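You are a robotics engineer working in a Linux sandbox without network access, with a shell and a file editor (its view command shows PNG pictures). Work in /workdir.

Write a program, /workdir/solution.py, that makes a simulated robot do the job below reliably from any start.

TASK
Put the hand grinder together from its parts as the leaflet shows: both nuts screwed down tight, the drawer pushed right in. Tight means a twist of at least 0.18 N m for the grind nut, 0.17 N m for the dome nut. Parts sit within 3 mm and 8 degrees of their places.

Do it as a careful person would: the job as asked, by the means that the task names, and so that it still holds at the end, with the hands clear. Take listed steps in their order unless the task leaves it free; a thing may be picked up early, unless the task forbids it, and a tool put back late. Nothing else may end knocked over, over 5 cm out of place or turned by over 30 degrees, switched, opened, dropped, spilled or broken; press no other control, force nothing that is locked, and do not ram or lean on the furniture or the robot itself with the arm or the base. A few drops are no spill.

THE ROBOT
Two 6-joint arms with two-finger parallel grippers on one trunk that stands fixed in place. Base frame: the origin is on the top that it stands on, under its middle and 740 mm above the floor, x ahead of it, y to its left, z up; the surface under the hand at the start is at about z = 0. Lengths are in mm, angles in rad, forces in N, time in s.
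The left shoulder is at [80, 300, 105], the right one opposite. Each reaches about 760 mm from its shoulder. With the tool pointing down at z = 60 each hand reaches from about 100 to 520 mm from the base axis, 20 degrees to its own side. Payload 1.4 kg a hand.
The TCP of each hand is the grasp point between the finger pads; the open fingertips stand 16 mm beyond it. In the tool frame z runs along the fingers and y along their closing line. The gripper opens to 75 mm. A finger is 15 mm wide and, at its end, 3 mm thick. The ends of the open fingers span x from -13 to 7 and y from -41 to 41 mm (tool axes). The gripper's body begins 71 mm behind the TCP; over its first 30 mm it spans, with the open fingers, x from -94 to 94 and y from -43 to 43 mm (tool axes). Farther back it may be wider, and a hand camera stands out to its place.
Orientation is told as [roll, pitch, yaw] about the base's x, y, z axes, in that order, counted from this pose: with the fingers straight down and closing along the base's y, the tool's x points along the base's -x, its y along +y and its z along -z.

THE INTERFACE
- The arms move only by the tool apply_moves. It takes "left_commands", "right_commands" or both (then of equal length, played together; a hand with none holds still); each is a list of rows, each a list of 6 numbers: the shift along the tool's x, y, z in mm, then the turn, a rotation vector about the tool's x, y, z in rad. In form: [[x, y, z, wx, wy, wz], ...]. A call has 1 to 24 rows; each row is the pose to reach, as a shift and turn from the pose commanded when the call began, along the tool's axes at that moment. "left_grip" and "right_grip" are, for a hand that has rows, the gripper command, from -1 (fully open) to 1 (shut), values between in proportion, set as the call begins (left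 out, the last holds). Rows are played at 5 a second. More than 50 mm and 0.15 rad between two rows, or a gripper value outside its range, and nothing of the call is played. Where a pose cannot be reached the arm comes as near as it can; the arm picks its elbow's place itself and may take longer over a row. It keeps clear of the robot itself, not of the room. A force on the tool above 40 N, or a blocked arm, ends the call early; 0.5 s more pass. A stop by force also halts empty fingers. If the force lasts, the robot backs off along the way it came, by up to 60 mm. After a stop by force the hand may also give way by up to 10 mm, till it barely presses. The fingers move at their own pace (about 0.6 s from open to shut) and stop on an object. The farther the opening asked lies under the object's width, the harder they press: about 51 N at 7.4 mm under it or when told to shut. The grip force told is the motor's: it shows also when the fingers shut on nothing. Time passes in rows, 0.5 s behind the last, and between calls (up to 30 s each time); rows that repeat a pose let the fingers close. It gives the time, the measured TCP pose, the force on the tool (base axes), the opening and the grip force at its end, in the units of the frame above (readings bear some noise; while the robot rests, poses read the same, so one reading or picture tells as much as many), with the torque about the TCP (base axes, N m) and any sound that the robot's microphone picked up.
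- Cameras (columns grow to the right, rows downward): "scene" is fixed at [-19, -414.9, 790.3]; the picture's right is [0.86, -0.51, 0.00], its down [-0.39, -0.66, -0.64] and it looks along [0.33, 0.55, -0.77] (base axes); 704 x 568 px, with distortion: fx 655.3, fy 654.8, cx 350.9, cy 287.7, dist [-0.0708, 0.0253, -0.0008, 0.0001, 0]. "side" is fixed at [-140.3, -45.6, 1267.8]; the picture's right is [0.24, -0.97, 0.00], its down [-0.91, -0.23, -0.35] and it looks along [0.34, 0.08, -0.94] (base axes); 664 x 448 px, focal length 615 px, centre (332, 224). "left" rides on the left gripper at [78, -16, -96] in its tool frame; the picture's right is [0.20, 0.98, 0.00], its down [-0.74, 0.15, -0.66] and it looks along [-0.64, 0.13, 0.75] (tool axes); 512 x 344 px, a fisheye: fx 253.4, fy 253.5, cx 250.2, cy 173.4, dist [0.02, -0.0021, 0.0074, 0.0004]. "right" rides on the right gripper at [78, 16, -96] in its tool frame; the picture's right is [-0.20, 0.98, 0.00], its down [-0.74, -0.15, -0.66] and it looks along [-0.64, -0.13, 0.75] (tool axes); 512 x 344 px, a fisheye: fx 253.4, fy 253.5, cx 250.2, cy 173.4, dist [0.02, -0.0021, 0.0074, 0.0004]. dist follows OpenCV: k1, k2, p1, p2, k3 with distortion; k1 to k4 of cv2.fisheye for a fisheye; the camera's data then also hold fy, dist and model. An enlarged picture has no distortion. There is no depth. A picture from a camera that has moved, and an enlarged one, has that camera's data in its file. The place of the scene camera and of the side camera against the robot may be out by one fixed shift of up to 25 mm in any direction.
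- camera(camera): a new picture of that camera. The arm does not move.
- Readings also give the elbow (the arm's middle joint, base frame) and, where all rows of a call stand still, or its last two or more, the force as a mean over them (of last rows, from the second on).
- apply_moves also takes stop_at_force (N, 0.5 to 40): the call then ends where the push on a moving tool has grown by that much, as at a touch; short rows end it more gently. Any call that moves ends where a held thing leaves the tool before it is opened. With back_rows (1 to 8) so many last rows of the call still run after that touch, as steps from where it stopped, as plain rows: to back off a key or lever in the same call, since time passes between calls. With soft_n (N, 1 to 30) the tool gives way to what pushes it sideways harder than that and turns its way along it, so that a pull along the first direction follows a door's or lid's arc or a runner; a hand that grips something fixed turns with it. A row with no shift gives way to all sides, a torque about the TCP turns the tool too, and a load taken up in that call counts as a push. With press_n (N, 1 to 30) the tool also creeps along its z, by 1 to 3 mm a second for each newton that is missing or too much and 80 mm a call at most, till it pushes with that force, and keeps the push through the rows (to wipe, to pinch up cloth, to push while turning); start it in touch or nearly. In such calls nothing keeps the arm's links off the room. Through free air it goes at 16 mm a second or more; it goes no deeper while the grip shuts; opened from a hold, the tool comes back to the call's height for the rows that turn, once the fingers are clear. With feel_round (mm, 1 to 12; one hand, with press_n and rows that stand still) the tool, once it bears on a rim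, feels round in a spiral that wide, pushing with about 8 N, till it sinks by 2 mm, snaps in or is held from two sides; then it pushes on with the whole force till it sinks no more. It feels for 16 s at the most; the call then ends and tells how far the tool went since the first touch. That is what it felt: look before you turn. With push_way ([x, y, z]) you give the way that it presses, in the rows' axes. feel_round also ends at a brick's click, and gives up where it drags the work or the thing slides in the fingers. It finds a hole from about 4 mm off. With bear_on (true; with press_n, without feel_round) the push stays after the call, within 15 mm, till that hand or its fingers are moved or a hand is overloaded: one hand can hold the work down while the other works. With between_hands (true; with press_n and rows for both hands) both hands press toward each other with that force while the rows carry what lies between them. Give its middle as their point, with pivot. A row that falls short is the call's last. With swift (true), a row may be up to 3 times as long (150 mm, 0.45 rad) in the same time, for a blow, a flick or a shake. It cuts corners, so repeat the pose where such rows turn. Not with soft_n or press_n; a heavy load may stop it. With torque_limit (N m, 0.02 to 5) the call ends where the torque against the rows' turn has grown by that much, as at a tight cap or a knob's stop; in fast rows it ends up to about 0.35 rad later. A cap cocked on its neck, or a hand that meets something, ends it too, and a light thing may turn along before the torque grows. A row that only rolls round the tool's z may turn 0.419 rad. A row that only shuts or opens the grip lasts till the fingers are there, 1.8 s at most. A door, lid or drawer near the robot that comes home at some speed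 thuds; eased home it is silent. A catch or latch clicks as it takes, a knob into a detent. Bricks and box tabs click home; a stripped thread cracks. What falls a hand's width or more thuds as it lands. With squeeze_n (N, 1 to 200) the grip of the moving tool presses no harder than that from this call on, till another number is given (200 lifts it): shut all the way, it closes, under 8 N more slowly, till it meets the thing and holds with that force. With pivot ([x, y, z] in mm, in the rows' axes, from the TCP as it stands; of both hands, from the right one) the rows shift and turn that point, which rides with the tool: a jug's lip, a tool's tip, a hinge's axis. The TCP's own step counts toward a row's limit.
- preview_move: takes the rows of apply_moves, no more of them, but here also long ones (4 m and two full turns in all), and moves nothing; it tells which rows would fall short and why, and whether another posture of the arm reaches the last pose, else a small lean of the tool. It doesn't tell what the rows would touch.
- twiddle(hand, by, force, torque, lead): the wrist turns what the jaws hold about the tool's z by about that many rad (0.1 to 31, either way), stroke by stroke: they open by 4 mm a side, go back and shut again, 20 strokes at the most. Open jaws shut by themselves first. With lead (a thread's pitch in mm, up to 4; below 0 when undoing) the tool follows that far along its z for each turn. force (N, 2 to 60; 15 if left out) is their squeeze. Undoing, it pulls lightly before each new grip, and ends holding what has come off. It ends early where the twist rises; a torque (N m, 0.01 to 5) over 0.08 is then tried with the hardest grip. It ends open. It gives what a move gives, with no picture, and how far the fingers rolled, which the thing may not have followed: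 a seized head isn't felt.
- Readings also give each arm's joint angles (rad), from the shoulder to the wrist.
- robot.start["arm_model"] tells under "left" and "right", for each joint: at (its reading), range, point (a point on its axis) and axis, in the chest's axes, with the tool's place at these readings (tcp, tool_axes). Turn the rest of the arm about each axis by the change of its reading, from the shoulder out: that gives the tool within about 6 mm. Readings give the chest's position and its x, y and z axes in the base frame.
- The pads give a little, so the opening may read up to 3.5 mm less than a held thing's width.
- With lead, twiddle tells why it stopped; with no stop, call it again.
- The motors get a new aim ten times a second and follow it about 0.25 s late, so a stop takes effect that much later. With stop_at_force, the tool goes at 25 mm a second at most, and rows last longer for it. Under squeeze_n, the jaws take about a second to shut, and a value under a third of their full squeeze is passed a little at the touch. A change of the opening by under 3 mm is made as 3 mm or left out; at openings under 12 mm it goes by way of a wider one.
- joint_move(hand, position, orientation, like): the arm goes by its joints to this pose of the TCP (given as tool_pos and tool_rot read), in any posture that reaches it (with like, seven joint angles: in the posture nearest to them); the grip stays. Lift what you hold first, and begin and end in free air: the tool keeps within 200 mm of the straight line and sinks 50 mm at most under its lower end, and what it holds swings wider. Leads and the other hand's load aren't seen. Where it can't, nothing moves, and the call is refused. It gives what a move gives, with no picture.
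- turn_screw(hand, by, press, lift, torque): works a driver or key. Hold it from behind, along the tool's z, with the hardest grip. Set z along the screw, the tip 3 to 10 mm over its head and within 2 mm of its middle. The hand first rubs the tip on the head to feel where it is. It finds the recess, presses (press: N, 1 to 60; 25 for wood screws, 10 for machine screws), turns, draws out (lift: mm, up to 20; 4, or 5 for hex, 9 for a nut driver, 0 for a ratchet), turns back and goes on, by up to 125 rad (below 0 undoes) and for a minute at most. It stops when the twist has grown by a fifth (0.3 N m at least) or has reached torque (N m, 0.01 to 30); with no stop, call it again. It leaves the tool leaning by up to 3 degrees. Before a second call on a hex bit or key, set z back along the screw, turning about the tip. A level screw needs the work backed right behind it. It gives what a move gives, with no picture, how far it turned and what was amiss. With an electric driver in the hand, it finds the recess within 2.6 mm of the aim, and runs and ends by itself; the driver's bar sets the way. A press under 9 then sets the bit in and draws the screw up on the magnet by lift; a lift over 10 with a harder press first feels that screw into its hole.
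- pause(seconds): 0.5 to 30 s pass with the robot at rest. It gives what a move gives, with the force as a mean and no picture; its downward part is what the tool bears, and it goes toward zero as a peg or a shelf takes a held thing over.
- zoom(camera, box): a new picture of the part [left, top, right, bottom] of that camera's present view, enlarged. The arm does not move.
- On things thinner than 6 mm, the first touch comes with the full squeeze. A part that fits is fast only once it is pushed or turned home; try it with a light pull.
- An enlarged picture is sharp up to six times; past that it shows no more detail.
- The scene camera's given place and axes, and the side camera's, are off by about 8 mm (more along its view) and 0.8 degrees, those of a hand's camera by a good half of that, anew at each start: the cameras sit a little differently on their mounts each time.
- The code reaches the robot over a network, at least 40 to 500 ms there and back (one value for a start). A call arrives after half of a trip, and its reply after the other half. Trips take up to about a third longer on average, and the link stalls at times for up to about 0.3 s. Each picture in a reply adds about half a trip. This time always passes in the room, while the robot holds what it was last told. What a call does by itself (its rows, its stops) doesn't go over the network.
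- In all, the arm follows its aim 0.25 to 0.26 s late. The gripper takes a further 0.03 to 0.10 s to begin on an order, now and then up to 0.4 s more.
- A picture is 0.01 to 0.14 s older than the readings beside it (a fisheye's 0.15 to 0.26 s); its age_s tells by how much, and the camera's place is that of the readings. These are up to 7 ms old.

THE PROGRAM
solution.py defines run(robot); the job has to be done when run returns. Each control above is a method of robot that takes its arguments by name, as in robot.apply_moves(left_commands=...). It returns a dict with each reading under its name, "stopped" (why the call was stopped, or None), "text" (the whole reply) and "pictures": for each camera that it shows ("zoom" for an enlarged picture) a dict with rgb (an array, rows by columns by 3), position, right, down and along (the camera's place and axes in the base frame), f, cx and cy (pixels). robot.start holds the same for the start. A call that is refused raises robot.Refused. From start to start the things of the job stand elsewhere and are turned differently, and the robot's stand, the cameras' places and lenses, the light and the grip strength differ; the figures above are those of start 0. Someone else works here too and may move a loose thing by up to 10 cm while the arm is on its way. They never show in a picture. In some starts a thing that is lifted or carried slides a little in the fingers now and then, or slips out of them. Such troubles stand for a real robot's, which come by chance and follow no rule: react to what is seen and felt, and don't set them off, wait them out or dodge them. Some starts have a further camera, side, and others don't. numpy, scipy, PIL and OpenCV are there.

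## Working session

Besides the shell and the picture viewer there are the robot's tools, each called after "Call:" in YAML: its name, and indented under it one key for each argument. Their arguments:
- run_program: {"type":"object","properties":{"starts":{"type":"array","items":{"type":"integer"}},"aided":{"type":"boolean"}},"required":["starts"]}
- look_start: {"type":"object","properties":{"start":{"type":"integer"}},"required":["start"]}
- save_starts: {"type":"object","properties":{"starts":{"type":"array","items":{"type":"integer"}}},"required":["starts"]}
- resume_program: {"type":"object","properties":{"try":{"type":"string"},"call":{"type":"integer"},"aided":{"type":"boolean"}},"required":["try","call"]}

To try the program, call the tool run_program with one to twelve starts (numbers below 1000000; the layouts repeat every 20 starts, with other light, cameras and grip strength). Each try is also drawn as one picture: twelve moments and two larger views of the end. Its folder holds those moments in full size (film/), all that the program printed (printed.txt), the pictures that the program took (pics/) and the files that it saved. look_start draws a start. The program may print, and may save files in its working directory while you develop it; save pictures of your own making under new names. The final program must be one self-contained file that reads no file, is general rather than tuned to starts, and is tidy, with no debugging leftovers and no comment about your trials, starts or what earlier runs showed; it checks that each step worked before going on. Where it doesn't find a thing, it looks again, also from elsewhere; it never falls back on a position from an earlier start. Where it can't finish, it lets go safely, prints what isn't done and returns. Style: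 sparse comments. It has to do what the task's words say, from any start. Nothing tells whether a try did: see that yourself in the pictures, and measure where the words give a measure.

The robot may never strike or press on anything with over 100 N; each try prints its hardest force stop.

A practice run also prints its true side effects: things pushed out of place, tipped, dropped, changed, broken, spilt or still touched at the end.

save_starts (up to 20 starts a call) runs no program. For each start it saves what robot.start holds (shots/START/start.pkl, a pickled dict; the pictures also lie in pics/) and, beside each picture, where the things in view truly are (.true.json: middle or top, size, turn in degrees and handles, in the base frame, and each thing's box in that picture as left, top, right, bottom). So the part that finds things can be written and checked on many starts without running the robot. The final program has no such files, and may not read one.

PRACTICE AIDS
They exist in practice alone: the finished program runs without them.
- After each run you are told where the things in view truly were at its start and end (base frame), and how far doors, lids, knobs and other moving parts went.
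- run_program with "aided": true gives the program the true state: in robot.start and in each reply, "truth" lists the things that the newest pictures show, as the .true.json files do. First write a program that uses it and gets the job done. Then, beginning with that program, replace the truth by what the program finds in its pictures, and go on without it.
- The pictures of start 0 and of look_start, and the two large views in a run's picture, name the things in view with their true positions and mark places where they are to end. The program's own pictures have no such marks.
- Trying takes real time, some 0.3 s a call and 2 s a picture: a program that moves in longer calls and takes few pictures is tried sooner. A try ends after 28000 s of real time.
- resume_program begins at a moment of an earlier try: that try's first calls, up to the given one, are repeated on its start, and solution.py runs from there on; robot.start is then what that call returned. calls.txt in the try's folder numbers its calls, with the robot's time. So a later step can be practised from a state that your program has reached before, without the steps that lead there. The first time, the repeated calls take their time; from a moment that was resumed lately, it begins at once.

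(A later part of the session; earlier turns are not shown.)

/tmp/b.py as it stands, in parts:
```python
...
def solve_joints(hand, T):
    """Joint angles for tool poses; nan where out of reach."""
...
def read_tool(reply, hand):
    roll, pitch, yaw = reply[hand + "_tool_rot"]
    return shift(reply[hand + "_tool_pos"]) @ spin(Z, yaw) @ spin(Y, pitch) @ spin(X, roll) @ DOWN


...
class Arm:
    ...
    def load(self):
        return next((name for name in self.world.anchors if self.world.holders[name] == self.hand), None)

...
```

View /workdir/pics/m.png

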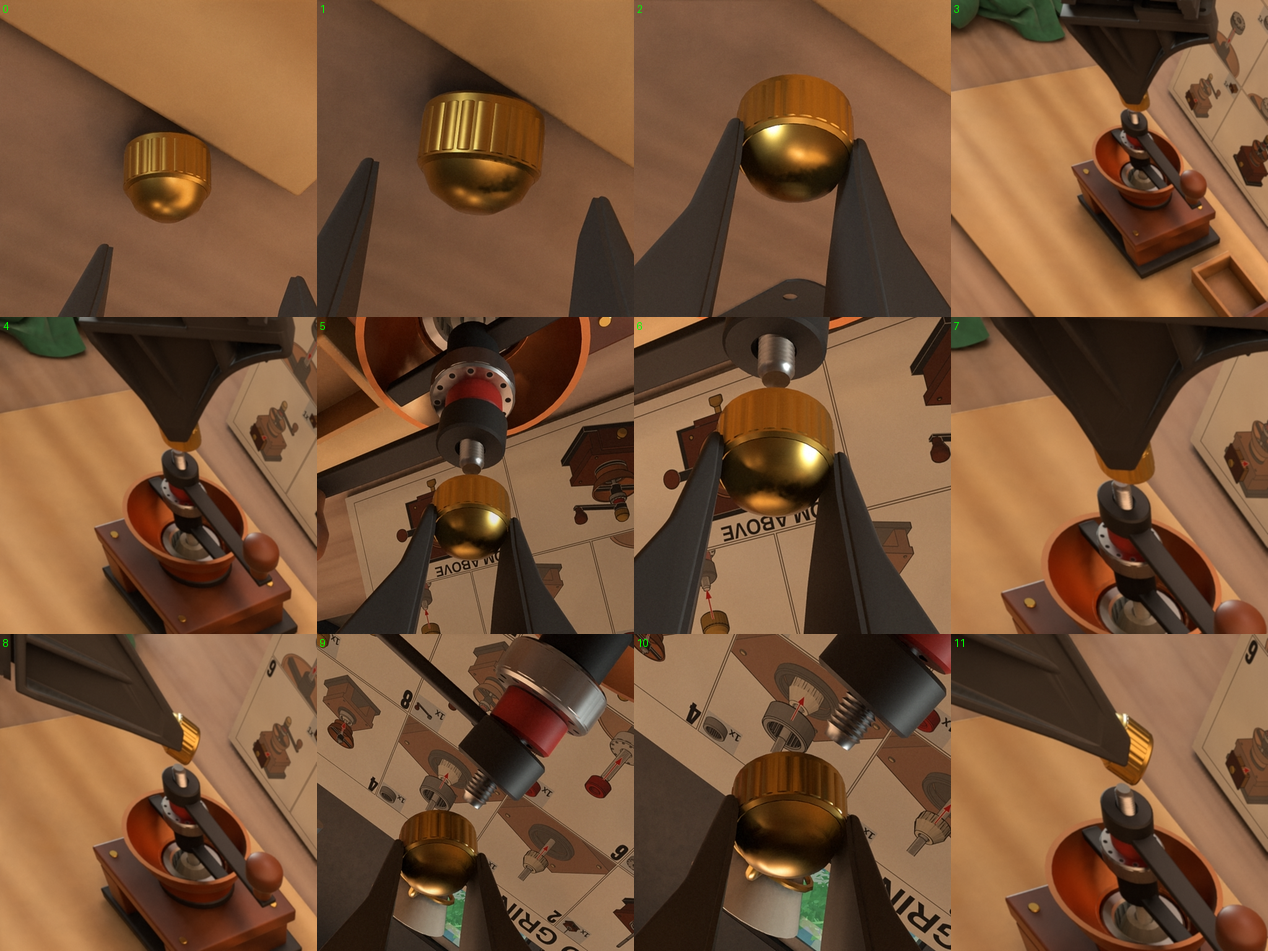

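```bash
cd /workdir; ls runs/058_start136/tr | wc -l; ls runs/058_start136/tr | head -5; ls runs/058_start136/; cat dev/rp.py; cat src/vision.py
```

```text
22
00.jpg
01.jpg
02.jpg
03.jpg
04.jpg
calls.txt
ck0.pkl
ck1.pkl
ck10.pkl
ck2.pkl
ck3.pkl
ck4.pkl
ck5.pkl
ck6.pkl
ck7.pkl
ck8.pkl
ck9.pkl
film
film.png
log.txt
moves.pkl
pics
printed.txt
solution.py
tr
from aided import *
import job,json,glob
from job import *
import __main__;__main__.Refused=KeyError
def ck(run,k):
    d=glob.glob(f'/workdir/runs/{run}*')[0];J,n,_=pickle.load(open(f'{d}/ck{k}.pkl','rb'));J.world.shapes.update(SH);J.world.__dict__.setdefault("commands",{a.hand:a.__dict__.get("command") for a in J.arms});return J
def pic(run,call):
    d=glob.glob(f'/workdir/runs/{run}*')[0];C=[int(l.split()[0]) for l in open(d+'/calls.txt') if l.split()[3] in('zoom','camera')]
    F=[f for f in sorted(glob.glob(d+'/pics/*.json'),key=lambda f:int(f.split('/')[-1].split('_')[0])) if '/000_' not in f]
    f=F[C.index(call)-len(C)];P=json.load(open(f));P['rgb']=cv2.imread(f[:-4]+'png')[...,::-1].copy();return P
from shapes import *

# ---------------------------------------------------------------- matching shapes to pictures

FAINT = .03


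def camera_pose(picture):
    u, _, vt = np.linalg.svd(np.array([picture["right"], picture["down"], picture["along"]], float).T)
    T = shift(picture["position"])
    T[:3, :3] = u @ vt
    return T


def to_pixels(picture, c):
    """Points in a camera's axes to pixels of its picture."""
    k = picture.get("dist")
    if picture.get("model") == "fisheye":
        t = np.arctan2(norm(c[..., :2]), c[..., 2])
        xy = unit(c[..., :2]) * (t * (1 + k[0] * t**2 + k[1] * t**4 + k[2] * t**6 + k[3] * t**8))[..., None]
    else:
        xy = c[..., :2] / np.maximum(c[..., 2:], 1e-3)
        if k is not None:
            x, y = np.clip(xy[..., 0], -1.2, 1.2), np.clip(xy[..., 1], -1.2, 1.2)
            r2 = x * x + y * y
            g = 1 + k[0] * r2 + k[1] * r2**2 + k[4] * r2**3
            xy = np.stack([x * g + 2 * k[2] * x * y + k[3] * (r2 + 2 * x * x), y * g + k[2] * (r2 + 2 * y * y) + 2 * k[3] * x * y], -1)
    return xy * [picture["f"], picture.get("fy", picture["f"])] + [picture["cx"], picture["cy"]]


def resample(picture, rays):
    """The picture's colours along a grid of rays, and where it has them."""
    uv = (to_pixels(picture, rays) - .5).astype(np.float32)
    rgb = picture["rgb"]
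    valid = (uv > 2).all(-1) & (uv < np.array(rgb.shape[1::-1]) - 3).all(-1) & (rays[..., 2] > 0)
    coarse = np.median(norm(np.diff(uv, axis=1))[valid[:, 1:]]) if valid[:, 1:].any() else 1
    if coarse > 1.2:
        rgb = cv2.GaussianBlur(rgb, (0, 0), .45 * coarse)
    return cv2.remap(rgb, uv[..., 0], uv[..., 1], cv2.INTER_CUBIC, borderMode=cv2.BORDER_REPLICATE), valid


def tones(rgb):
    """Log colours with their hue brought out."""
    tone = np.log(rgb.astype(np.float32) + 20)
    return tone + 1.5 * (tone - tone.mean(2, keepdims=True))


class View:
    """A pinhole cut-out of a picture that shows `reach` mm round a target."""

    def __init__(self, picture, camera, target, reach, size, screen=None):
        self.eye, self.size, self.screen = camera[:3, 3], size, screen
        z = unit(target - self.eye)
        x = unit(np.cross(z, camera[:3, 1]))
        self.pose = shift(self.eye)
        self.pose[:3, :3] = np.c_[x, np.cross(z, x), z]
        self.back, self.mid = inv(self.pose), (size - 1) / 2
        self.f = size / 2 * max(norm(target - self.eye) / reach, .8)
        self.scale = self.f / norm(target - self.eye)
        g = (np.arange(size) - self.mid) / self.f
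        rays = np.dstack([*np.meshgrid(g, g), np.ones((size, size))]) @ self.pose[:3, :3].T @ camera[:3, :3]
        self.rgb, self.valid = resample(picture, rays)
        self.tone = tones(self.rgb)
        self.slopes, self.edge_maps = {}, []

    def project(self, points):
        c = apply(self.back, points)
        return c[..., :2] / np.maximum(c[..., 2:], 1) * self.f + self.mid

    def gradient(self, blur):
        if blur not in self.slopes:
            smooth = cv2.GaussianBlur(self.tone, (0, 0), blur)
            self.slopes[blur] = [cv2.Sobel(smooth, -1, *d, scale=blur / 8) for d in ((1, 0), (0, 1))]
        return self.slopes[blur]

    def shows(self, uv):
        i = np.round(uv).astype(int)
        inside = ((i >= 0) & (i < self.size)).all(-1)
        i = np.clip(i, 0, self.size - 1)
        return inside & self.valid[i[..., 1], i[..., 0]]

    def exposure(self, shape, T):
        """The share of a shape's bulk that is in plain view."""
        points = apply(T, np.random.default_rng(0).choice(shape.start, (2, 150)).mean(0))
        return np.mean(self.shows(self.project(points)) & ~self.screen(points, self.eye))

    def samples(self, shape, T, most=600):
        """Points on the shape's visible edges, with their pixels, normals and weights."""
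        eye = apply(inv(T), self.eye)
        front = ((eye - shape.start)[:, None] * shape.faces).sum(2) > 0
        rim = front[:, 0] != front[:, 1]
        i = np.flatnonzero(rim | (shape.sharp & front[:, 0]))
        a, b = (self.project(apply(T, p)) for p in (shape.start[i], shape.start[i] + shape.span[i]))
        length = norm(b - a) * (self.shows(a) | self.shows(b))
        total = np.r_[0, np.cumsum(length)]
        spacing = max(3, total[-1] / most)
        along = np.arange(spacing / 2, total[-1], spacing)
        k = np.searchsorted(total, along) - 1
        points = shape.start[i[k]] + shape.span[i[k]] * ((along - total[k]) / length[k])[:, None]
        normal = unit((b - a)[k])[:, ::-1] * [1, -1]
        placed = apply(T, points)
        uv = self.project(placed)
        keep = np.flatnonzero(self.shows(uv) & ~screened(shape.pieces, points, eye))
        if self.screen:
            aside = normal[keep] @ self.pose[:3, :2].T * norm(placed[keep] - self.eye)[:, None] * 2.5 / self.f
            keep = keep[~self.screen(np.vstack([placed[keep] + aside, placed[keep] - aside]), self.eye).reshape(2, -1).any(0)]
        return points[keep], uv[keep], normal[keep], np.where(rim[i[k[keep]]], 1, .5) * spacing / 3

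    def edge_peaks(self, uv, normal, span, blur):
        """Offsets and strengths of the picture's edges along each normal."""
        d = np.arange(-span, span + 1)
        tangent = normal[:, ::-1] * [1, -1]
        at = uv[:, None] + normal[:, None] * d[:, None]
        rows = [(at + tangent[:, None] * k).astype(np.float32) for k in (-2, 0, 2)]
        gx, gy = (np.mean([cv2.remap(g, m[..., 0], m[..., 1], cv2.INTER_LINEAR) for m in rows], 0) for g in self.gradient(blur))
        across, along = (norm(gx * v[:, 0, None, None] + gy * v[:, 1, None, None]) for v in (normal, tangent))
        a, b, c = across[:, :-2], across[:, 1:-1], across[:, 2:]
        peak = (b > a) & (b >= c) & self.shows(at[:, 1:-1])
        offset = d[1:-1] + np.where(peak, (a - c) / (2 * (a - 2 * b + c) - 1e-9), 0)
        e = np.maximum(b - 1.5 * along[:, 1:-1], 0) ** 2
        return offset, peak * e / (e + FAINT**2)

    def match(self, shape, T, span):
        """Shift a shape across the view, by span mm at most, to where most of its edges are."""
        if not self.edge_maps:
            gx, gy = self.gradient(1.3)
            for a in np.arange(8) * np.pi / 8:
                c, s = np.float32(np.cos(a)), np.float32(np.sin(a))
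                e = np.maximum(norm(gx * c + gy * s) - 1.2 * norm(gy * c - gx * s), 0) ** 2
                e = (e / (e + FAINT**2) * self.valid).astype(np.float32)
                self.edge_maps.append(np.pad(e - .6 * cv2.blur(e, (15, 15)), self.size))
        span = min(int(span * self.scale) + 1, self.size // 2)
        _, uv, normal, weight = self.samples(shape, T, 250)
        bins = np.round(heading(normal) * 8 / np.pi).astype(int) % 8
        score = np.zeros((2 * span + 1,) * 2, np.float32)
        for b, (u, v), w in zip(bins, np.round(uv).astype(int) + self.size - span, weight):
            cv2.scaleAdd(self.edge_maps[b][v:v + 2 * span + 1, u:u + 2 * span + 1], float(w), score, score)
        _, best, _, at = cv2.minMaxLoc(score)
        turn = np.cross(Z, np.r_[(np.array(at) - span) / self.f, 0]) * (best > 0)
        return best / (weight.sum() + 10), nudge(T, self.eye, np.r_[0, 0, 0, self.pose[:3, :3] @ turn])

    def fit(self, shape, T, prior, doubt, spreads=(4, 2, 1.2)):
        """Slide a shape from T onto the edges, held to the prior pose with covariance doubt.

        Gives the share of its edges that were found, the pose, and the information on that pose."""
        stiffness = np.linalg.inv(doubt)
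        for spread in spreads:
            points, uv, normal, weight = self.samples(shape, T)
            if weight.sum() < 8:
                return 0., T, np.zeros((6, 6))
            offset, strength = self.edge_peaks(uv, normal, int(2.5 * spread) + 2, 1.6 if spread > 3 else 1.1)
            for sigma in np.geomspace(spread, max(spread / 2, .7), 6):
                centre, p = apply(T, shape.middle), apply(T, points)
                c = apply(self.back, p)
                gap = offset - ((self.project(p) - uv) * normal).sum(1)[:, None]
                share = strength * np.exp(-gap**2 / (2 * sigma**2))
                move = np.c_[normal, -(normal * c[:, :2]).sum(1) / c[:, 2]] * (self.f / c[:, 2:]) @ self.pose[:3, :3].T
                J = np.c_[move, np.cross(p - centre, move)]
                w = .3 * weight / (share.sum(1) + .15) / sigma**2
                information = J.T @ (J * (w * share.sum(1))[:, None])
                pull = J.T @ (w * (share * gap).sum(1)) - stiffness @ step_between(prior, T, shape.middle)
                T = nudge(T, centre, 1.2 * np.linalg.solve(information + stiffness, pull))
        return weight @ (strength * np.exp(-gap**2 / 2)).max(1) / (weight.sum() + 5), T, information
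```

```bash
cd /workdir; cat dev/stub; sed -n 1,80p dev/wrap.py 2>/dev/null | head -90; ls dev | tr '\n' ' '
```

```text
#!/bin/bash
# dev/stub [RUN N [STOP]] : point solution.py at the dev wrapper
a="";[ -n "$1" ] && [ "$1" != - ] && a=",'/workdir/$(ls -d runs/$1*)/ck$2.pkl'";[ -n "$3" ] && a="$a,stop=$3"
printf "import sys;sys.path.insert(0,'/workdir/dev')\nimport live\ndef run(robot): live.quiet(robot$a)\n" > /workdir/solution.py
NOTES.md __pycache__ aid.py aided.py arm.py c0.py c1.py c1_5.txt c2.py cam5.pkl cam7.pkl d1.py d2.py dims.py dims2.py e1.py ed.py ex.py f1.py f2.py fit1.pkl h1.py hack1.py hack2.py k0.py k1.py kin.py lg lint.py live.py models.py mont.py old_shove.txt plot.py pv.py pv2.py r1.py rp.py s1.pkl s1.py s10.pkl s11.pkl s2.pkl s2.py s3.pkl s4.pkl s4_0.pkl s4_1.pkl s4_10.pkl s4_11.pkl s4_2.pkl s4_3.pkl s4_4.pkl s4_5.pkl s4_6.pkl s4_7.pkl s4_8.pkl s4_9.pkl s5.pkl s6.pkl s7.pkl s8.pkl s8_0.pkl s8_1.pkl s8_10.pkl s8_11.pkl s8_12.pkl s8_13.pkl s8_14.pkl s8_15.pkl s8_16.pkl s8_17.pkl s8_18.pkl s8_19.pkl s8_2.pkl s8_20.pkl s8_21.pkl s8_22.pkl s8_23.pkl s8_24.pkl s8_25.pkl s8_3.pkl s8_4.pkl s8_5.pkl s8_6.pkl s8_7.pkl s8_8.pkl s8_9.pkl s9.pkl sh.py sm.py stub t0.py t1.py t10.py t11.py t12.py t13.py t14.py t15.py t16.py t17.py t2.py t20.py t21.py t22.py t23.py t24.py t25.py t26.py t27.py t28.py t29.py t3.py t30.py t31.py t32.py t33.py t4.py t5.py t6.py t7.py t8.py t9.py v0.py v1.py vis.py 
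```

```bash
cd /workdir; cat dev/live.py; cat dev/sm.py
```

```text
# dev wrapper: traces, checkpoints after each step, resume from a checkpoint
import os;os.environ['OMP_NUM_THREADS']=os.environ['OPENBLAS_NUM_THREADS']='1'
from aided import *
import job,core,traceback
cv2.setNumThreads(1)
class Count:
    def __init__(s,r,n=0): s.r=r;s.n=n;s.start=r.start;s.Refused=r.Refused
    def __getattr__(s,k):
        def f(**a): s.n+=1;return getattr(s.r,k)(**a)
        return f
def run(robot,resume=None,stop=None):
    R=Count(robot);ims=[];os.makedirs('tr',exist_ok=True);sheet=[0]
    def flush():
        if ims: mont(ims,'tr/%02d.jpg'%sheet[0],8);sheet[0]+=1;ims.clear()
    def hook(c,n,view,shape,T,score):
        ims.append(label(draw(view,[(shape,T)],170),'%d %s %s %.2f'%(R.n,c[:2],n[:5],score)))
        if len(ims)==32: flush()
    core.TRACES[:]=[hook];moves=[];play=job.Arm.play
    def logged(a,*x,**k):
        r=play(a,*x,**k);moves.append((R.n,a.hand,core.solve_joints(a.hand,a.command),{k[len(a.hand)+1:]:v for k,v in a.world.reply.items() if k.startswith(a.hand)}));return r
    job.Arm.play=logged
    if resume:
        J,R.n,k0=pickle.load(open(resume,'rb'));J.world.robot=R;J.__dict__.setdefault("crank_clamped_at",np.inf);J.world.__dict__.setdefault("commands",{a.hand:a.__dict__.get("command") for a in J.arms});J.world.shapes.update({n:Shape(p) for n,p in PIECES.items()})
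        steps=list(J.steps());J.steps=lambda:steps[k0:];J.survey.begin=lambda:True
    else: J=job.Job(R);k0=0
    k=[k0];retry=J.retry
    def again(step,*a,**kw):
        if step.__name__ in('begin','<lambda>'): return retry(step,*a,**kw)
        saved={x:J.__dict__.pop(x) for x in('retry','steps') if x in J.__dict__};J.survey.__dict__.pop('begin',0);J.world.robot=None
        ov,J.survey.overviews=J.survey.overviews,{};L=J.world.lenses;J.world.lenses={c:{**p,'rgb':np.zeros(p['rgb'].shape[:2]+(0,))} for c,p in L.items()};sh,J.world.shapes=J.world.shapes,{}
        J.world.reply={x:v for x,v in J.world.reply.items() if x!='pictures'}
        pickle.dump((J,R.n,k[0]),open('ck%d.pkl'%k[0],'wb'));J.__dict__.update(saved);J.world.robot=R;J.survey.overviews=ov;J.world.lenses=L;J.world.shapes=sh
        print('#### step',k[0],step.__name__,a,'call',R.n,'cpu',round(time.process_time()),flush=True)
        if k[0]==stop: raise KeyboardInterrupt
        k[0]+=1;return retry(step,*a,**kw)
    J.retry=again
    try: J.run()
    except KeyboardInterrupt: pass
    finally: flush();pickle.dump(moves,open('moves.pkl','wb'))
def quiet(robot,*a,**k):
    with open('log.txt','w') as f,contextlib.redirect_stdout(f):
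        try: run(robot,*a,**k)
        except Exception: traceback.print_exc(file=f)
    L=open('log.txt').read().split('\n');print('\n'.join(list(dict.fromkeys(l[:70] for l in L if l.startswith(('Trying','Stopped','Trace'))))[:5]+[l[:70] for l in L[-2:] if not l.startswith('Stopped')]))
# summary of a batch: python3 dev/sm.py 037
import sys,glob,re
for d in sorted(glob.glob(f'/workdir/runs/{sys.argv[1]}*')):
    t=open(d+'/log.txt').read();out=[]
    for st in t.split('#### step ')[1:]:
        k=st.split()[0];L=st.split('\n');c=lambda p:sum(l.startswith(p) for l in L)
        x=''.join(f'{a}{c(p)}' for a,p,n in(('g','grip ',1),('p','peck',1),('T','Trying',0),('x','rejected',0),('s','stroke',0),('u','shove',0)) if c(p)>n)
        if x: out.append(k+':'+x)
    print(d.split('start')[1],*out,'OK' if t.rstrip().endswith(("pushed in","checked again")) and 'Stopped' not in t else 'FAIL@'+k,re.findall(r'cpu (\d+)',t)[-1])
```

```bash
cd /workdir; python3 -c "
import cv2,numpy as np
a=[cv2.imread(f'runs/058_start136/tr/{i:02d}.jpg') for i in (11,12)]
cv2.imwrite('pics/m.png',np.vstack(a))"
```

```text
(no output)
```

View /workdir/pics/m.png

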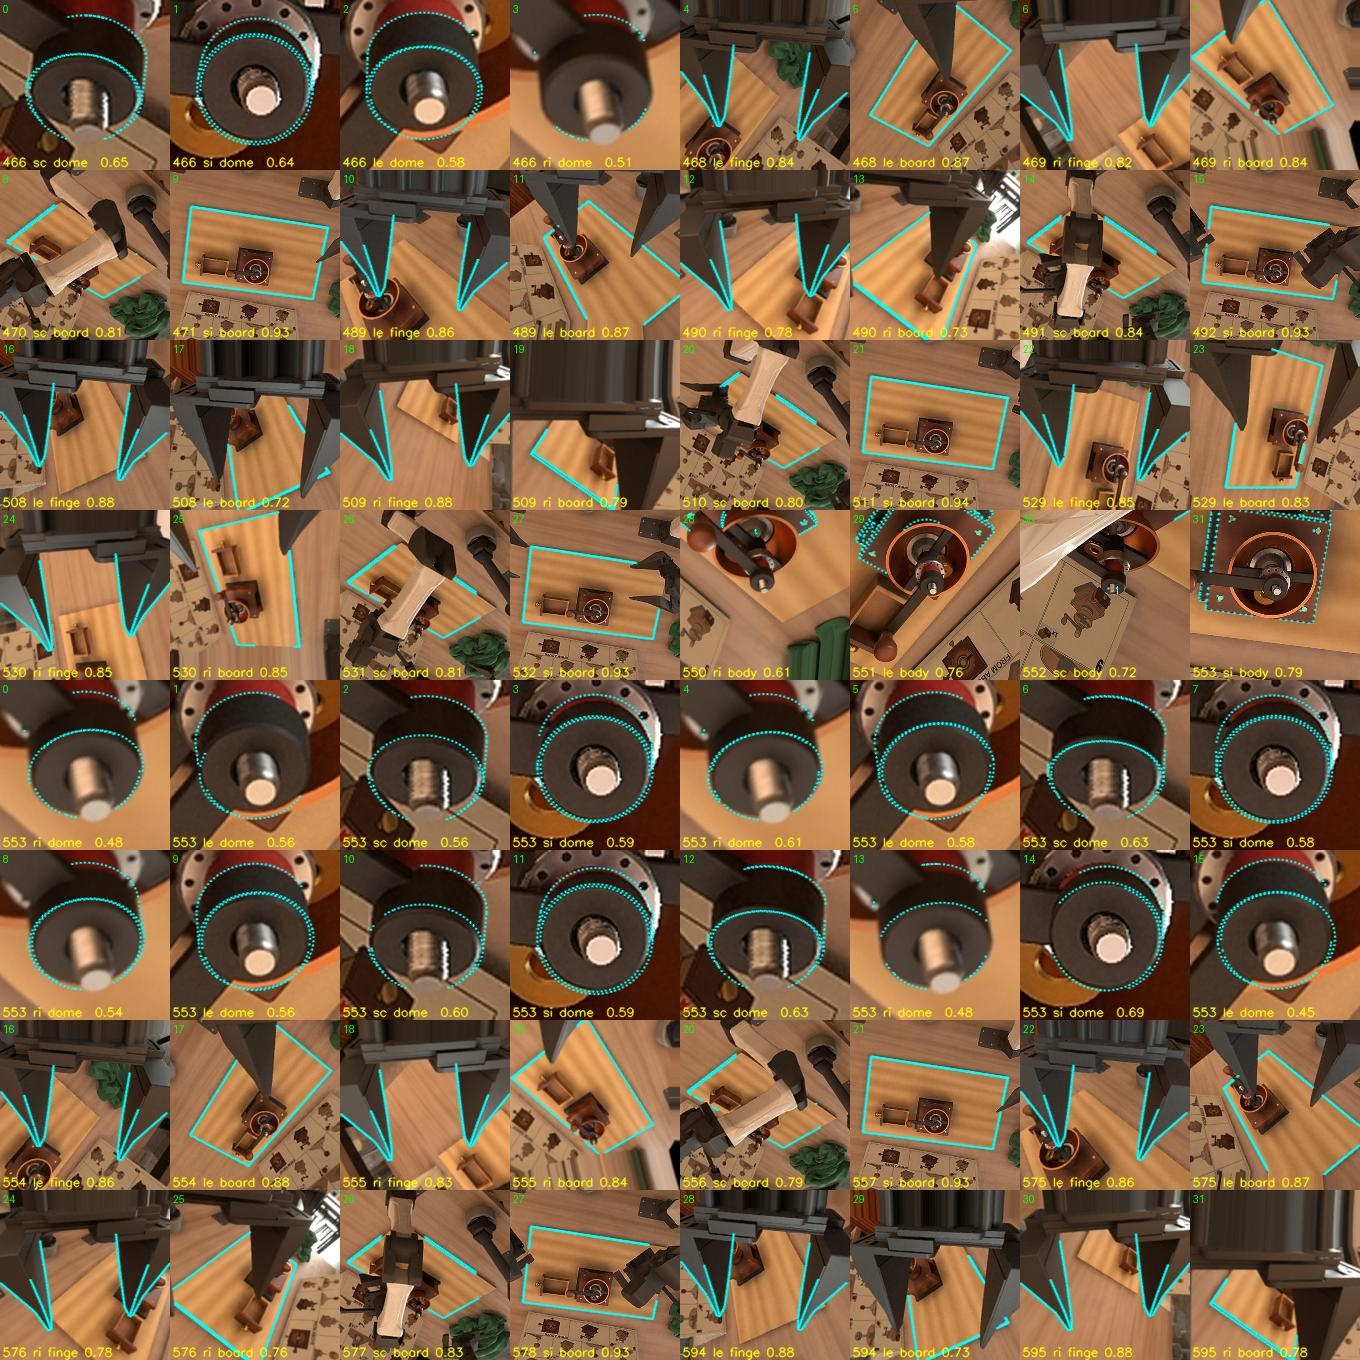

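```bash
cd /workdir; python3 -c "
import cv2,numpy as np
a=[cv2.imread(f'runs/058_start136/tr/{i:02d}.jpg') for i in (8,9)]
cv2.imwrite('pics/m.png',np.vstack(a)[170:1020])"
```

```text
(no output)
```

View /workdir/pics/m.png

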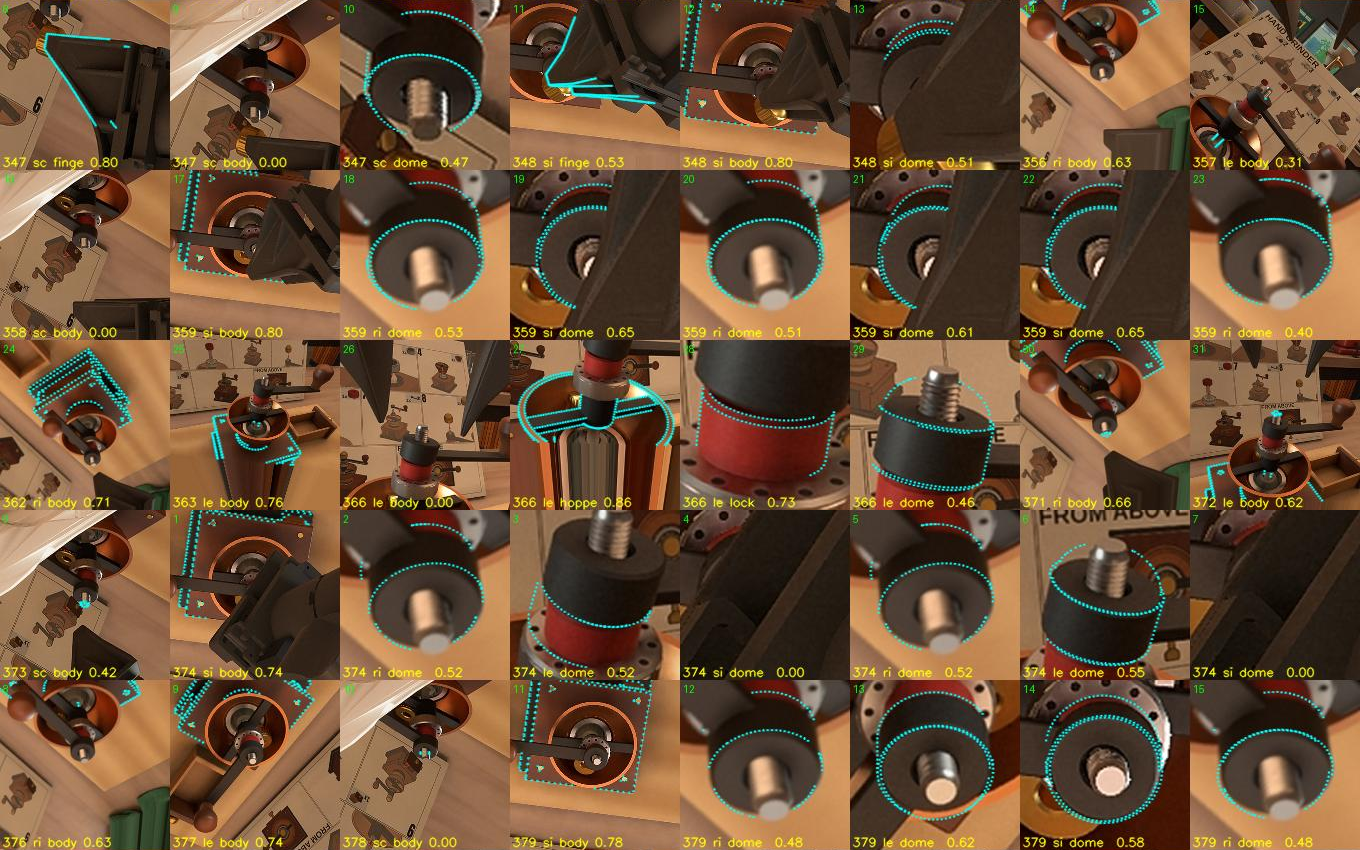

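```bash
cd /workdir; python3 -c "
import cv2,numpy as np
a=[cv2.imread(f'runs/058_start136/tr/{i:02d}.jpg') for i in (7,8)]
cv2.imwrite('pics/m.png',np.vstack(a)[0:850])"
```

```text
(no output)
```

View /workdir/pics/m.png

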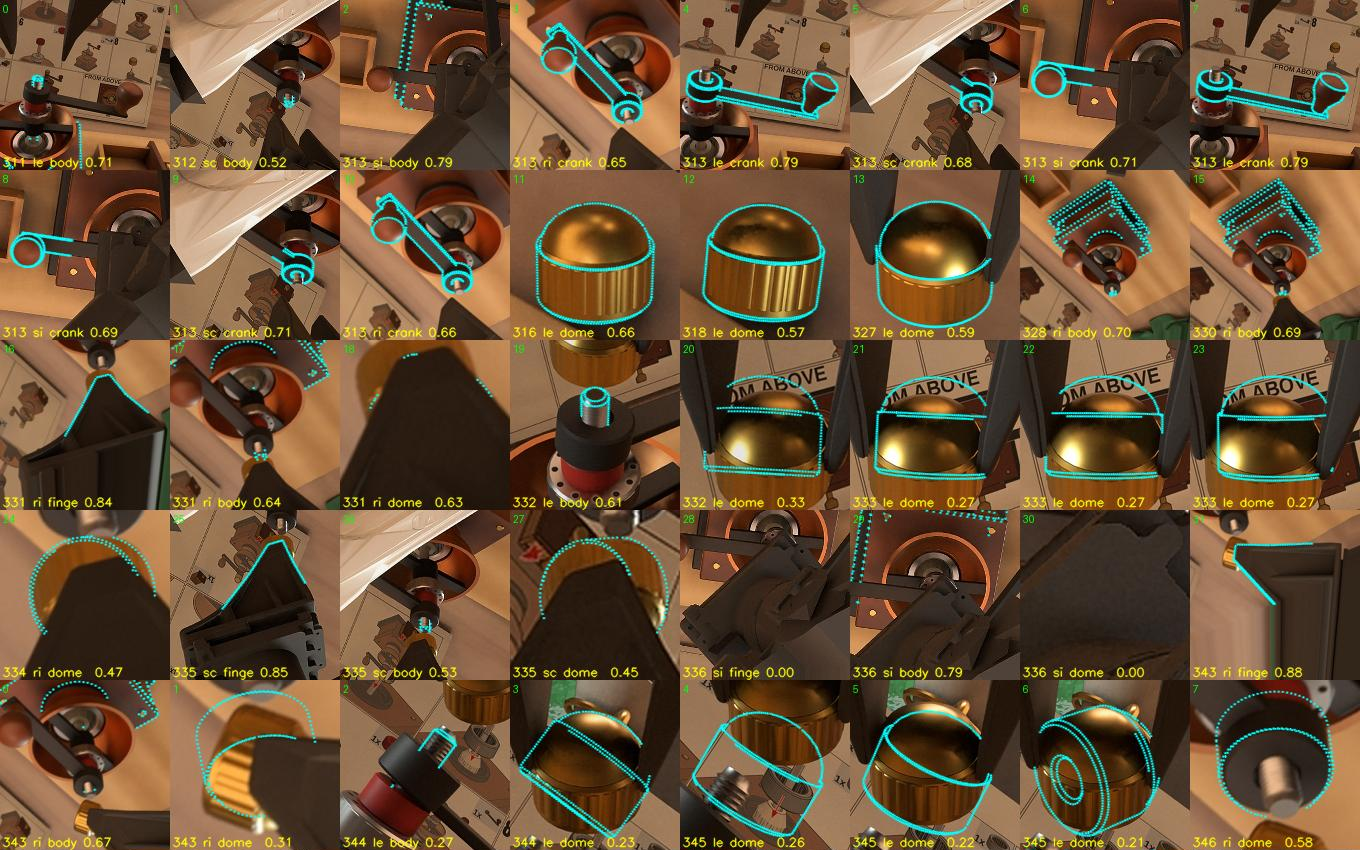

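```bash
cd /workdir; python3 - <<'E'
import glob,re,collections
bad=[];n=0
for d in sorted(glob.glob('runs/05[2-8]*')):
    try: L=open(d+'/log.txt').read().split('\n')
    except: continue
    for i,l in enumerate(L):
        if l.startswith('in hand'):
            n+=1;s=re.findall(r'<(.*)>',l)[0].split()
            if s and (int(s[-1][1:3])<50 or len(s)>1): bad.append((d[5:],re.sub(r'\s+',' ',l)[8:90]))
print(n,len(bad))
for b in bad: print(*b)
print()
for d in sorted(glob.glob('runs/05[7-8]*')):
    t=open(d+'/log.txt').read();o=[]
    for st in t.split('#### step ')[1:]:
        if st.split()[0] in('5','10','12'):
            S=[l.split() for l in st.split('\n') if l.startswith('stroke')]
            if S: o.append('%s: n%d a%d wmin %.1f '%(st.split()[0],len(S),st.count('\narc'),min(float(s[8]) for s in S))+(' '.join('%s%s/%s'%('F' if s[2]=='True' else '',s[4],s[6]) for s in S if s[3]=='False' or s[2]=='True')[:60]))
    print(d[14:],' | '.join(o))
E
```

```text
271 14
057_start109 right <l37> [ 4.98 -0.3 10.43] 40.06
057_start109 right <b68 l23 l19> [ 7.32 -1.65 11.2 ] 58.94
057_start109 left <l22 l31 l48> [ 8.05 -1.19 12.43] 29.05
057_start109 right <b53 l24 l37> [6.4 1.11 9.16] 11.42
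057_start116 left <b44 d27 d27> [ 0.7 -2.32 15.65] 27.03
057_start121 right <d47> [-1.15 0.11 15.84] 2.37
057_start125 right <b47 c34 c64!37> [ 3.79 -42.27 9.1 ] 1.32
057_start131 left <d35> [0.22 0. 7.75] 5.54
058_start122 right <b64 c33 c64!18> [ -2.96 -42.3 9.01] 2.48
058_start122 right <d45> [-0.27 0.09 10.84] 1.64
058_start136 left <b60 d32 d26> [ 2.06 3.85 11.62] 37.63
058_start136 right <d26 d27 d47!19> [ 1.88 -1.69 19.57] 51.9
058_start136 left <b26 d23 d26> [ 8.56 0.06 16.1 ] 8.32
058_start136 right <d21 d21 d58!21> [26.92 -3.86 21.12] 6.7

109 5: n17 a1 wmin 27.5 1.58/2.4 F1.11/0.07 F1.09/0.01 | 10: n16 a1 wmin 21.5  | 12: n2 a1 wmin 21.2 F0.57/0.37 F0.5/0.02
115 5: n17 a1 wmin 27.8 0.96/2.07 F0.55/0.26 F0.5/0.02 | 10: n14 a1 wmin 21.6  | 12: n5 a1 wmin 21.6 F0.2/0.79 0.05/1.14 F0.0/0.37 F0.0/0.01
116 5: n17 a1 wmin 28.0 0.34/2.58 F0.0/0.13 F0.0/0.14 | 10: n14 a1 wmin 21.5  | 12: n4 a1 wmin 21.5 F0.01/0.11 F0.0/0.13
117 5: n17 a1 wmin 28.1 0.53/2.58 F0.01/0.12 F0.0/0.14 | 10: n15 a1 wmin 21.6  | 12: n4 a1 wmin 22.7 F0.0/0.49 F0.0/0.02
118 5: n17 a1 wmin 27.8 0.47/2.23 F0.03/0.05 F0.02/0.01 | 10: n14 a1 wmin 21.7  | 12: n4 a1 wmin 21.4 F0.0/0.42 F0.0/0.03
119 5: n17 a1 wmin 27.8 1.14/2.16 F0.71/0.07 F0.7/0.03 | 10: n14 a1 wmin 21.8  | 12: n5 a1 wmin 21.5 F0.15/0.79 0.0/1.9 F0.0/0.32 F0.0/0.33
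120 5: n19 a1 wmin 27.5 F0.0/0.33 F0.13/0.05 | 10: n17 a1 wmin 21.6  | 12: n6 a1 wmin 21.6 F0.56/0.79 F0.01/0.79 0.0/1.3 F0.0/0.02 F0.0/0.02
121 5: n18 a1 wmin 27.7 1.16/1.89 F0.78/0.1 F0.76/0.08 | 10: n14 a1 wmin 21.6  | 12: n6 a1 wmin 21.3 F0.23/0.79 0.07/1.91 F0.0/0.03 F0.0/0.36
123 5: n17 a1 wmin 28.1 1.15/2.27 F0.69/0.06 F0.68/0.02 | 10: n14 a1 wmin 21.8  | 12: n8 a1 wmin 21.8 F0.75/0.78 F0.16/0.79 F0.0/0.79 0.0/0.29 F-0.54/0.25 F-0.54/
124 5: n18 a1 wmin 27.6 F0.0/0.78 0.0/1.77 F0.0/0.08 F0.0/0.01 | 10: n15 a1 wmin 21.6  | 12: n6 a1 wmin 21.6 F0.67/0.79 F0.06/0.79 0.0/0.27 F0.0/0.27 F0.0/0.28
125 5: n20 a1 wmin 27.7 F0.0/0.79 0.0/0.74 F-0.09/0.12 F-0.09/0.13 | 10: n17 a1 wmin 21.6  | 12: n4 a1 wmin 22.1 F0.0/0.61 F0.0/0.29
131 5: n19 a1 wmin 28.1 F0.05/0.79 F0.0/0.19 F-0.23/0.05 | 10: n16 a2 wmin 21.4  | 12: n6 a1 wmin 22.6 F0.0/0.79 0.0/1.33 F0.0/0.32 F0.0/0.33
122 5: n17 a1 wmin 27.5 0.53/2.48 F0.03/0.03 F0.03/0.02 | 10: n15 a1 wmin 21.8  | 12: n6 a1 wmin 21.8 F0.06/0.78 0.0/1.34 F0.0/0.04 F0.0/0.01
126 5: n16 a10 wmin 25.6 2.76/0.6 1.11/0.75 0.38/0.48
127 5: n19 a1 wmin 27.9 F0.16/0.79 F0.0/0.29 F0.13/0.09 | 10: n17 a1 wmin 21.6  | 12: n5 a1 wmin 21.6 F0.05/0.79 0.0/1.73 F0.0/0.21 F0.0/0.21
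128 5: n21 a1 wmin 27.6 F0.15/0.79 F0.0/0.79 F0.0/0.78 -0.63/1.05 F-0.63/0.01 F-0.63 | 10: n19 a1 wmin 21.6  | 12: n9 a1 wmin 22.0 F0.17/0.78 F0.0/0.78 F0.0/0.79 F-0.8/0.31 F-0.8/0.3
130 5: n17 a1 wmin 28.1 0.56/2.3 F0.1/0.04 F0.09/0.02 | 10: n15 a1 wmin 21.8  | 12: n4 a1 wmin 22.1 F0.0/0.3 F0.0/0.31
132 5: n18 a1 wmin 27.6 F0.24/0.79 F0.0/0.68 F0.0/0.02 | 10: n16 a1 wmin 21.6  | 12: n7 a1 wmin 21.4 F0.87/0.78 F0.0/0.78 0.0/0.8 F0.0/0.04 F-0.5/0.03
133 5: n18 a1 wmin 27.8 F0.06/0.79 0.0/1.82 F0.0/0.12 F0.0/0.09 | 10: n14 a1 wmin 21.8  | 12: n4 a1 wmin 21.4 F0.23/0.7 F0.09/0.04
134 5: n19 a1 wmin 27.8 F0.02/0.79 F0.0/0.78 F0.0/0.22 F-0.3/0.15 | 10: n14 a1 wmin 21.6  | 12: n5 a1 wmin 22.4 0.36/2.19 F0.0/0.04 F0.0/0.02
136 5: n17 a1 wmin 27.5 0.55/2.49 F0.06/0.04 F0.05/0.02
143 5: n18 a1 wmin 27.8 F0.3/0.79 0.14/1.44 F0.0/0.06 F0.0/0.02 | 10: n13 a1 wmin 21.8  | 12: n7 a1 wmin 21.8 F0.0/0.79 0.0/1.83 F0.0/0.27 F-0.59/0.26
145 5: n19 a1 wmin 27.9 0.44/1.3 F0.18/0.05 F0.16/0.02 | 10: n17 a1 wmin 21.6  | 12: n5 a1 wmin 21.6 F0.17/0.79 0.02/1.4 F0.0/0.05 F0.0/0.01
```

```bash
cd /workdir; cd dev; cat > t34.py <<'E'
from rp import *
for r in sys.argv[1:]:
    d=glob.glob(f'/workdir/runs/{r}*')[0];t=open(d+'/log.txt').read()
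    import re
    c={int(a):int(b) for a,b in re.findall(r'#### step (\d+) .* call (\d+)',t)}
    M=pickle.load(open(d+'/moves.pkl','rb'))
    for k in (5,12):
        if k+1 not in c: continue
        m=[x for x in M if c[k]<x[0]<=c[k+1] and x[3]['grip_force']>10]
        print(r,k)
        for n,h,q,R in m[-8:]:
            qr=solve_joints(h,read_tool({h+'_'+a:b for a,b in R.items()},h))
            print('  ',n,'w',R['width'],'gf',R['grip_force'],'T',R['wrist_torque'],'F',R['ft_force'],'yaw %.2f'%R['tool_rot'][2],'dq',np.round(q-qr,2))
E
python3 t34.py 057_start121 058_start130 057_start119
```

```text
057_start121 5
   291 w 29.1 gf 22.3 T [-0.07, -0.09, 0.0] F [-2.1, 1.2, -1.0] yaw 0.85 dq [-0.  0. -0.  0.  0. -0.]
   292 w 29.1 gf 21.8 T [-0.08, 0.04, 0.03] F [-3.0, -0.7, 0.1] yaw -1.44 dq [ 0.    0.01 -0.02  0.02 -0.    0.01]
   294 w 28.6 gf 21.6 T [-0.02, -0.07, -0.05] F [-1.7, 1.4, -0.1] yaw 0.85 dq [-0.  0. -0. -0.  0. -0.]
   295 w 28.0 gf 21.5 T [-0.05, 0.26, -0.05] F [5.9, -0.3, 2.8] yaw -0.94 dq [0. 0. 0. 0. 0. 0.]
   298 w 27.7 gf 49.3 T [-0.01, -0.01, 0.01] F [-0.1, 0.5, 0.3] yaw 0.84 dq [-0.   -0.01  0.   -0.01  0.    0.01]
   299 w 27.7 gf 49.7 T [0.03, 0.03, 0.03] F [1.4, -0.3, 0.3] yaw 0.74 dq [0. 0. 0. 0. 0. 0.]
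   301 w 28.0 gf 50.4 T [-0.05, -0.14, -0.08] F [-0.4, -0.4, 0.0] yaw 0.84 dq [-0.   -0.    0.   -0.01 -0.   -0.01]
   302 w 27.4 gf 50.5 T [0.01, -0.01, -0.07] F [-2.0, 1.0, 0.4] yaw 0.77 dq [0. 0. 0. 0. 0. 0.]
057_start121 12
   507 w 21.3 gf 50.2 T [0.07, 0.08, 0.01] F [-1.6, 0.9, 0.1] yaw 0.74 dq [ 0.  0. -0. -0.  0. -0.]
   508 w 21.3 gf 49.8 T [0.12, 0.2, 0.13] F [4.6, -3.9, 3.4] yaw -0.02 dq [ 0.   -0.01  0.01 -0.01  0.01  0.01]
   511 w 21.6 gf 24.2 T [0.08, 0.12, -0.03] F [0.0, 1.4, -0.7] yaw 0.74 dq [-0.   -0.    0.01 -0.01 -0.   -0.  ]
   512 w 21.6 gf 24.2 T [0.03, 0.02, -0.12] F [3.5, 0.4, 2.5] yaw -1.06 dq [0. 0. 0. 0. 0. 0.]
   514 w 23.0 gf 50.3 T [-0.12, -0.21, -0.05] F [-1.8, 3.0, 0.1] yaw 0.75 dq [-0.   -0.01  0.01 -0.01  0.01  0.01]
   515 w 22.7 gf 49.6 T [0.01, -0.12, -0.06] F [-2.0, 1.2, 0.3] yaw 0.73 dq [0. 0. 0. 0. 0. 0.]
   517 w 23.0 gf 49.6 T [0.08, 0.02, -0.05] F [-0.6, 0.0, 0.1] yaw 0.75 dq [-0.    0.    0.   -0.01 -0.    0.01]
   518 w 21.3 gf 49.7 T [-0.01, -0.09, -0.01] F [-1.1, 0.9, -1.0] yaw 0.40 dq [0. 0. 0. 0. 0. 0.]
058_start130 5
   301 w 28.3 gf 21.0 T [0.02, 0.01, 0.03] F [-0.5, -0.1, 0.2] yaw 0.76 dq [-0.    0.    0.   -0.01  0.   -0.  ]
   302 w 27.9 gf 25.0 T [-0.02, 0.0, 0.08] F [-4.5, 0.7, -2.1] yaw -1.84 dq [ 0.    0.01 -0.01  0.01  0.    0.01]
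   304 w 28.3 gf 26.5 T [0.05, 0.07, -0.04] F [-1.5, -0.1, 0.7] yaw 0.76 dq [-0.    0.   -0.   -0.    0.   -0.01]
   305 w 27.7 gf 23.9 T [0.2, 0.13, 0.0] F [1.7, -1.7, 0.6] yaw -1.55 dq [0. 0. 0. 0. 0. 0.]
   307 w 28.6 gf 54.1 T [-0.05, -0.05, 0.03] F [-0.9, 1.7, 0.1] yaw 0.77 dq [-0.   -0.01  0.01 -0.02  0.    0.01]
   308 w 28.4 gf 53.8 T [0.04, 0.06, 0.01] F [-2.3, 1.7, 0.7] yaw 0.73 dq [0. 0. 0. 0. 0. 0.]
   310 w 28.3 gf 54.5 T [-0.09, -0.07, 0.03] F [-0.9, 1.9, -0.1] yaw 0.78 dq [-0.    0.   -0.   -0.01  0.    0.01]
   311 w 28.3 gf 54.2 T [0.14, -0.02, -0.01] F [-2.0, 1.1, -1.3] yaw 0.76 dq [0. 0. 0. 0. 0. 0.]
058_start130 12
   493 w 23.0 gf 21.9 T [-0.02, 0.04, -0.03] F [0.0, 0.4, 0.9] yaw 0.48 dq [-0.   -0.    0.01 -0.01 -0.    0.01]
   494 w 23.0 gf 20.7 T [-0.02, -0.16, 0.06] F [-8.4, 0.5, -6.4] yaw -1.74 dq [ 0.01  0.   -0.    0.   -0.    0.01]
   497 w 23.0 gf 21.1 T [-0.05, 0.04, -0.02] F [-0.5, 0.8, 0.5] yaw 0.47 dq [-0.   -0.01  0.01 -0.02  0.    0.01]
   498 w 22.9 gf 26.3 T [0.0, -0.17, 0.11] F [-8.7, -0.8, -4.9] yaw -1.74 dq [ 0.    0.   -0.    0.01 -0.    0.01]
   500 w 22.1 gf 54.0 T [0.01, 0.1, -0.06] F [1.6, -0.2, -0.1] yaw 0.48 dq [-0.   -0.    0.01 -0.01  0.    0.01]
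   501 w 21.2 gf 54.2 T [0.14, 0.01, -0.01] F [-1.1, 0.5, -0.8] yaw 0.18 dq [0. 0. 0. 0. 0. 0.]
   503 w 22.7 gf 53.8 T [0.14, 0.08, 0.0] F [-0.1, 1.0, 0.1] yaw 0.47 dq [-0.    0.    0.   -0.01 -0.    0.  ]
   504 w 21.2 gf 53.7 T [0.08, -0.08, -0.03] F [-1.0, 1.4, -1.3] yaw 0.17 dq [0. 0. 0. 0. 0. 0.]
057_start119 5
   217 w 28.4 gf 21.6 T [0.08, 0.09, 0.0] F [1.0, 0.4, 1.9] yaw 0.60 dq [-0.    0.01 -0.   -0.   -0.    0.  ]
   218 w 27.8 gf 21.3 T [-0.04, -0.02, 0.05] F [-5.1, 2.3, -2.8] yaw -2.19 dq [-0.    0.01 -0.01  0.01  0.01  0.  ]
   220 w 28.4 gf 21.1 T [-0.08, -0.13, -0.06] F [-1.0, 1.0, -0.4] yaw 0.60 dq [-0.    0.01 -0.01  0.    0.   -0.  ]
   221 w 27.8 gf 22.0 T [0.13, 0.04, -0.03] F [2.1, -1.8, 1.9] yaw -1.73 dq [0. 0. 0. 0. 0. 0.]
   223 w 28.7 gf 44.9 T [-0.23, -0.11, -0.02] F [-1.2, 3.8, -0.3] yaw 0.61 dq [-0.    0.01 -0.01  0.    0.    0.  ]
   224 w 28.7 gf 45.3 T [0.16, 0.03, -0.04] F [0.4, 0.3, 0.0] yaw 0.54 dq [0. 0. 0. 0. 0. 0.]
   226 w 28.7 gf 44.9 T [0.0, 0.03, -0.01] F [-1.1, 1.6, -0.3] yaw 0.60 dq [-0.    0.01  0.   -0.   -0.    0.  ]
   227 w 28.7 gf 45.2 T [-0.14, -0.1, -0.03] F [-1.1, 3.0, -3.3] yaw 0.58 dq [0. 0. 0. 0. 0. 0.]
057_start119 12
   417 w 21.5 gf 44.8 T [-0.19, 0.03, 0.01] F [-1.5, 2.8, -0.3] yaw 0.38 dq [-0.   -0.01  0.02 -0.02 -0.    0.  ]
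   418 w 21.5 gf 44.3 T [0.16, 0.15, 0.15] F [5.0, -6.2, 5.6] yaw -0.44 dq [ 0.   -0.    0.01 -0.01  0.02  0.01]
   420 w 21.8 gf 22.4 T [0.01, 0.0, 0.03] F [0.5, 0.0, 1.5] yaw 0.38 dq [-0.   -0.01  0.01 -0.01 -0.    0.  ]
   421 w 21.8 gf 21.8 T [0.01, 0.13, -0.14] F [4.8, -2.2, 3.6] yaw -1.63 dq [0. 0. 0. 0. 0. 0.]
   423 w 22.9 gf 45.2 T [-0.2, -0.11, -0.01] F [-0.1, 1.9, -0.5] yaw 0.38 dq [-0.    0.   -0.01  0.    0.01  0.  ]
   424 w 21.5 gf 44.1 T [0.15, 0.09, -0.09] F [-0.8, 1.9, -0.4] yaw 0.05 dq [0. 0. 0. 0. 0. 0.]
   426 w 22.9 gf 44.8 T [0.09, 0.09, -0.04] F [1.2, -0.1, 0.3] yaw 0.38 dq [-0.    0.    0.01 -0.01  0.    0.  ]
   427 w 21.5 gf 43.6 T [0.08, 0.0, 0.0] F [-0.7, 0.6, 0.0] yaw 0.04 dq [0. 0. 0. 0. 0. 0.]
```

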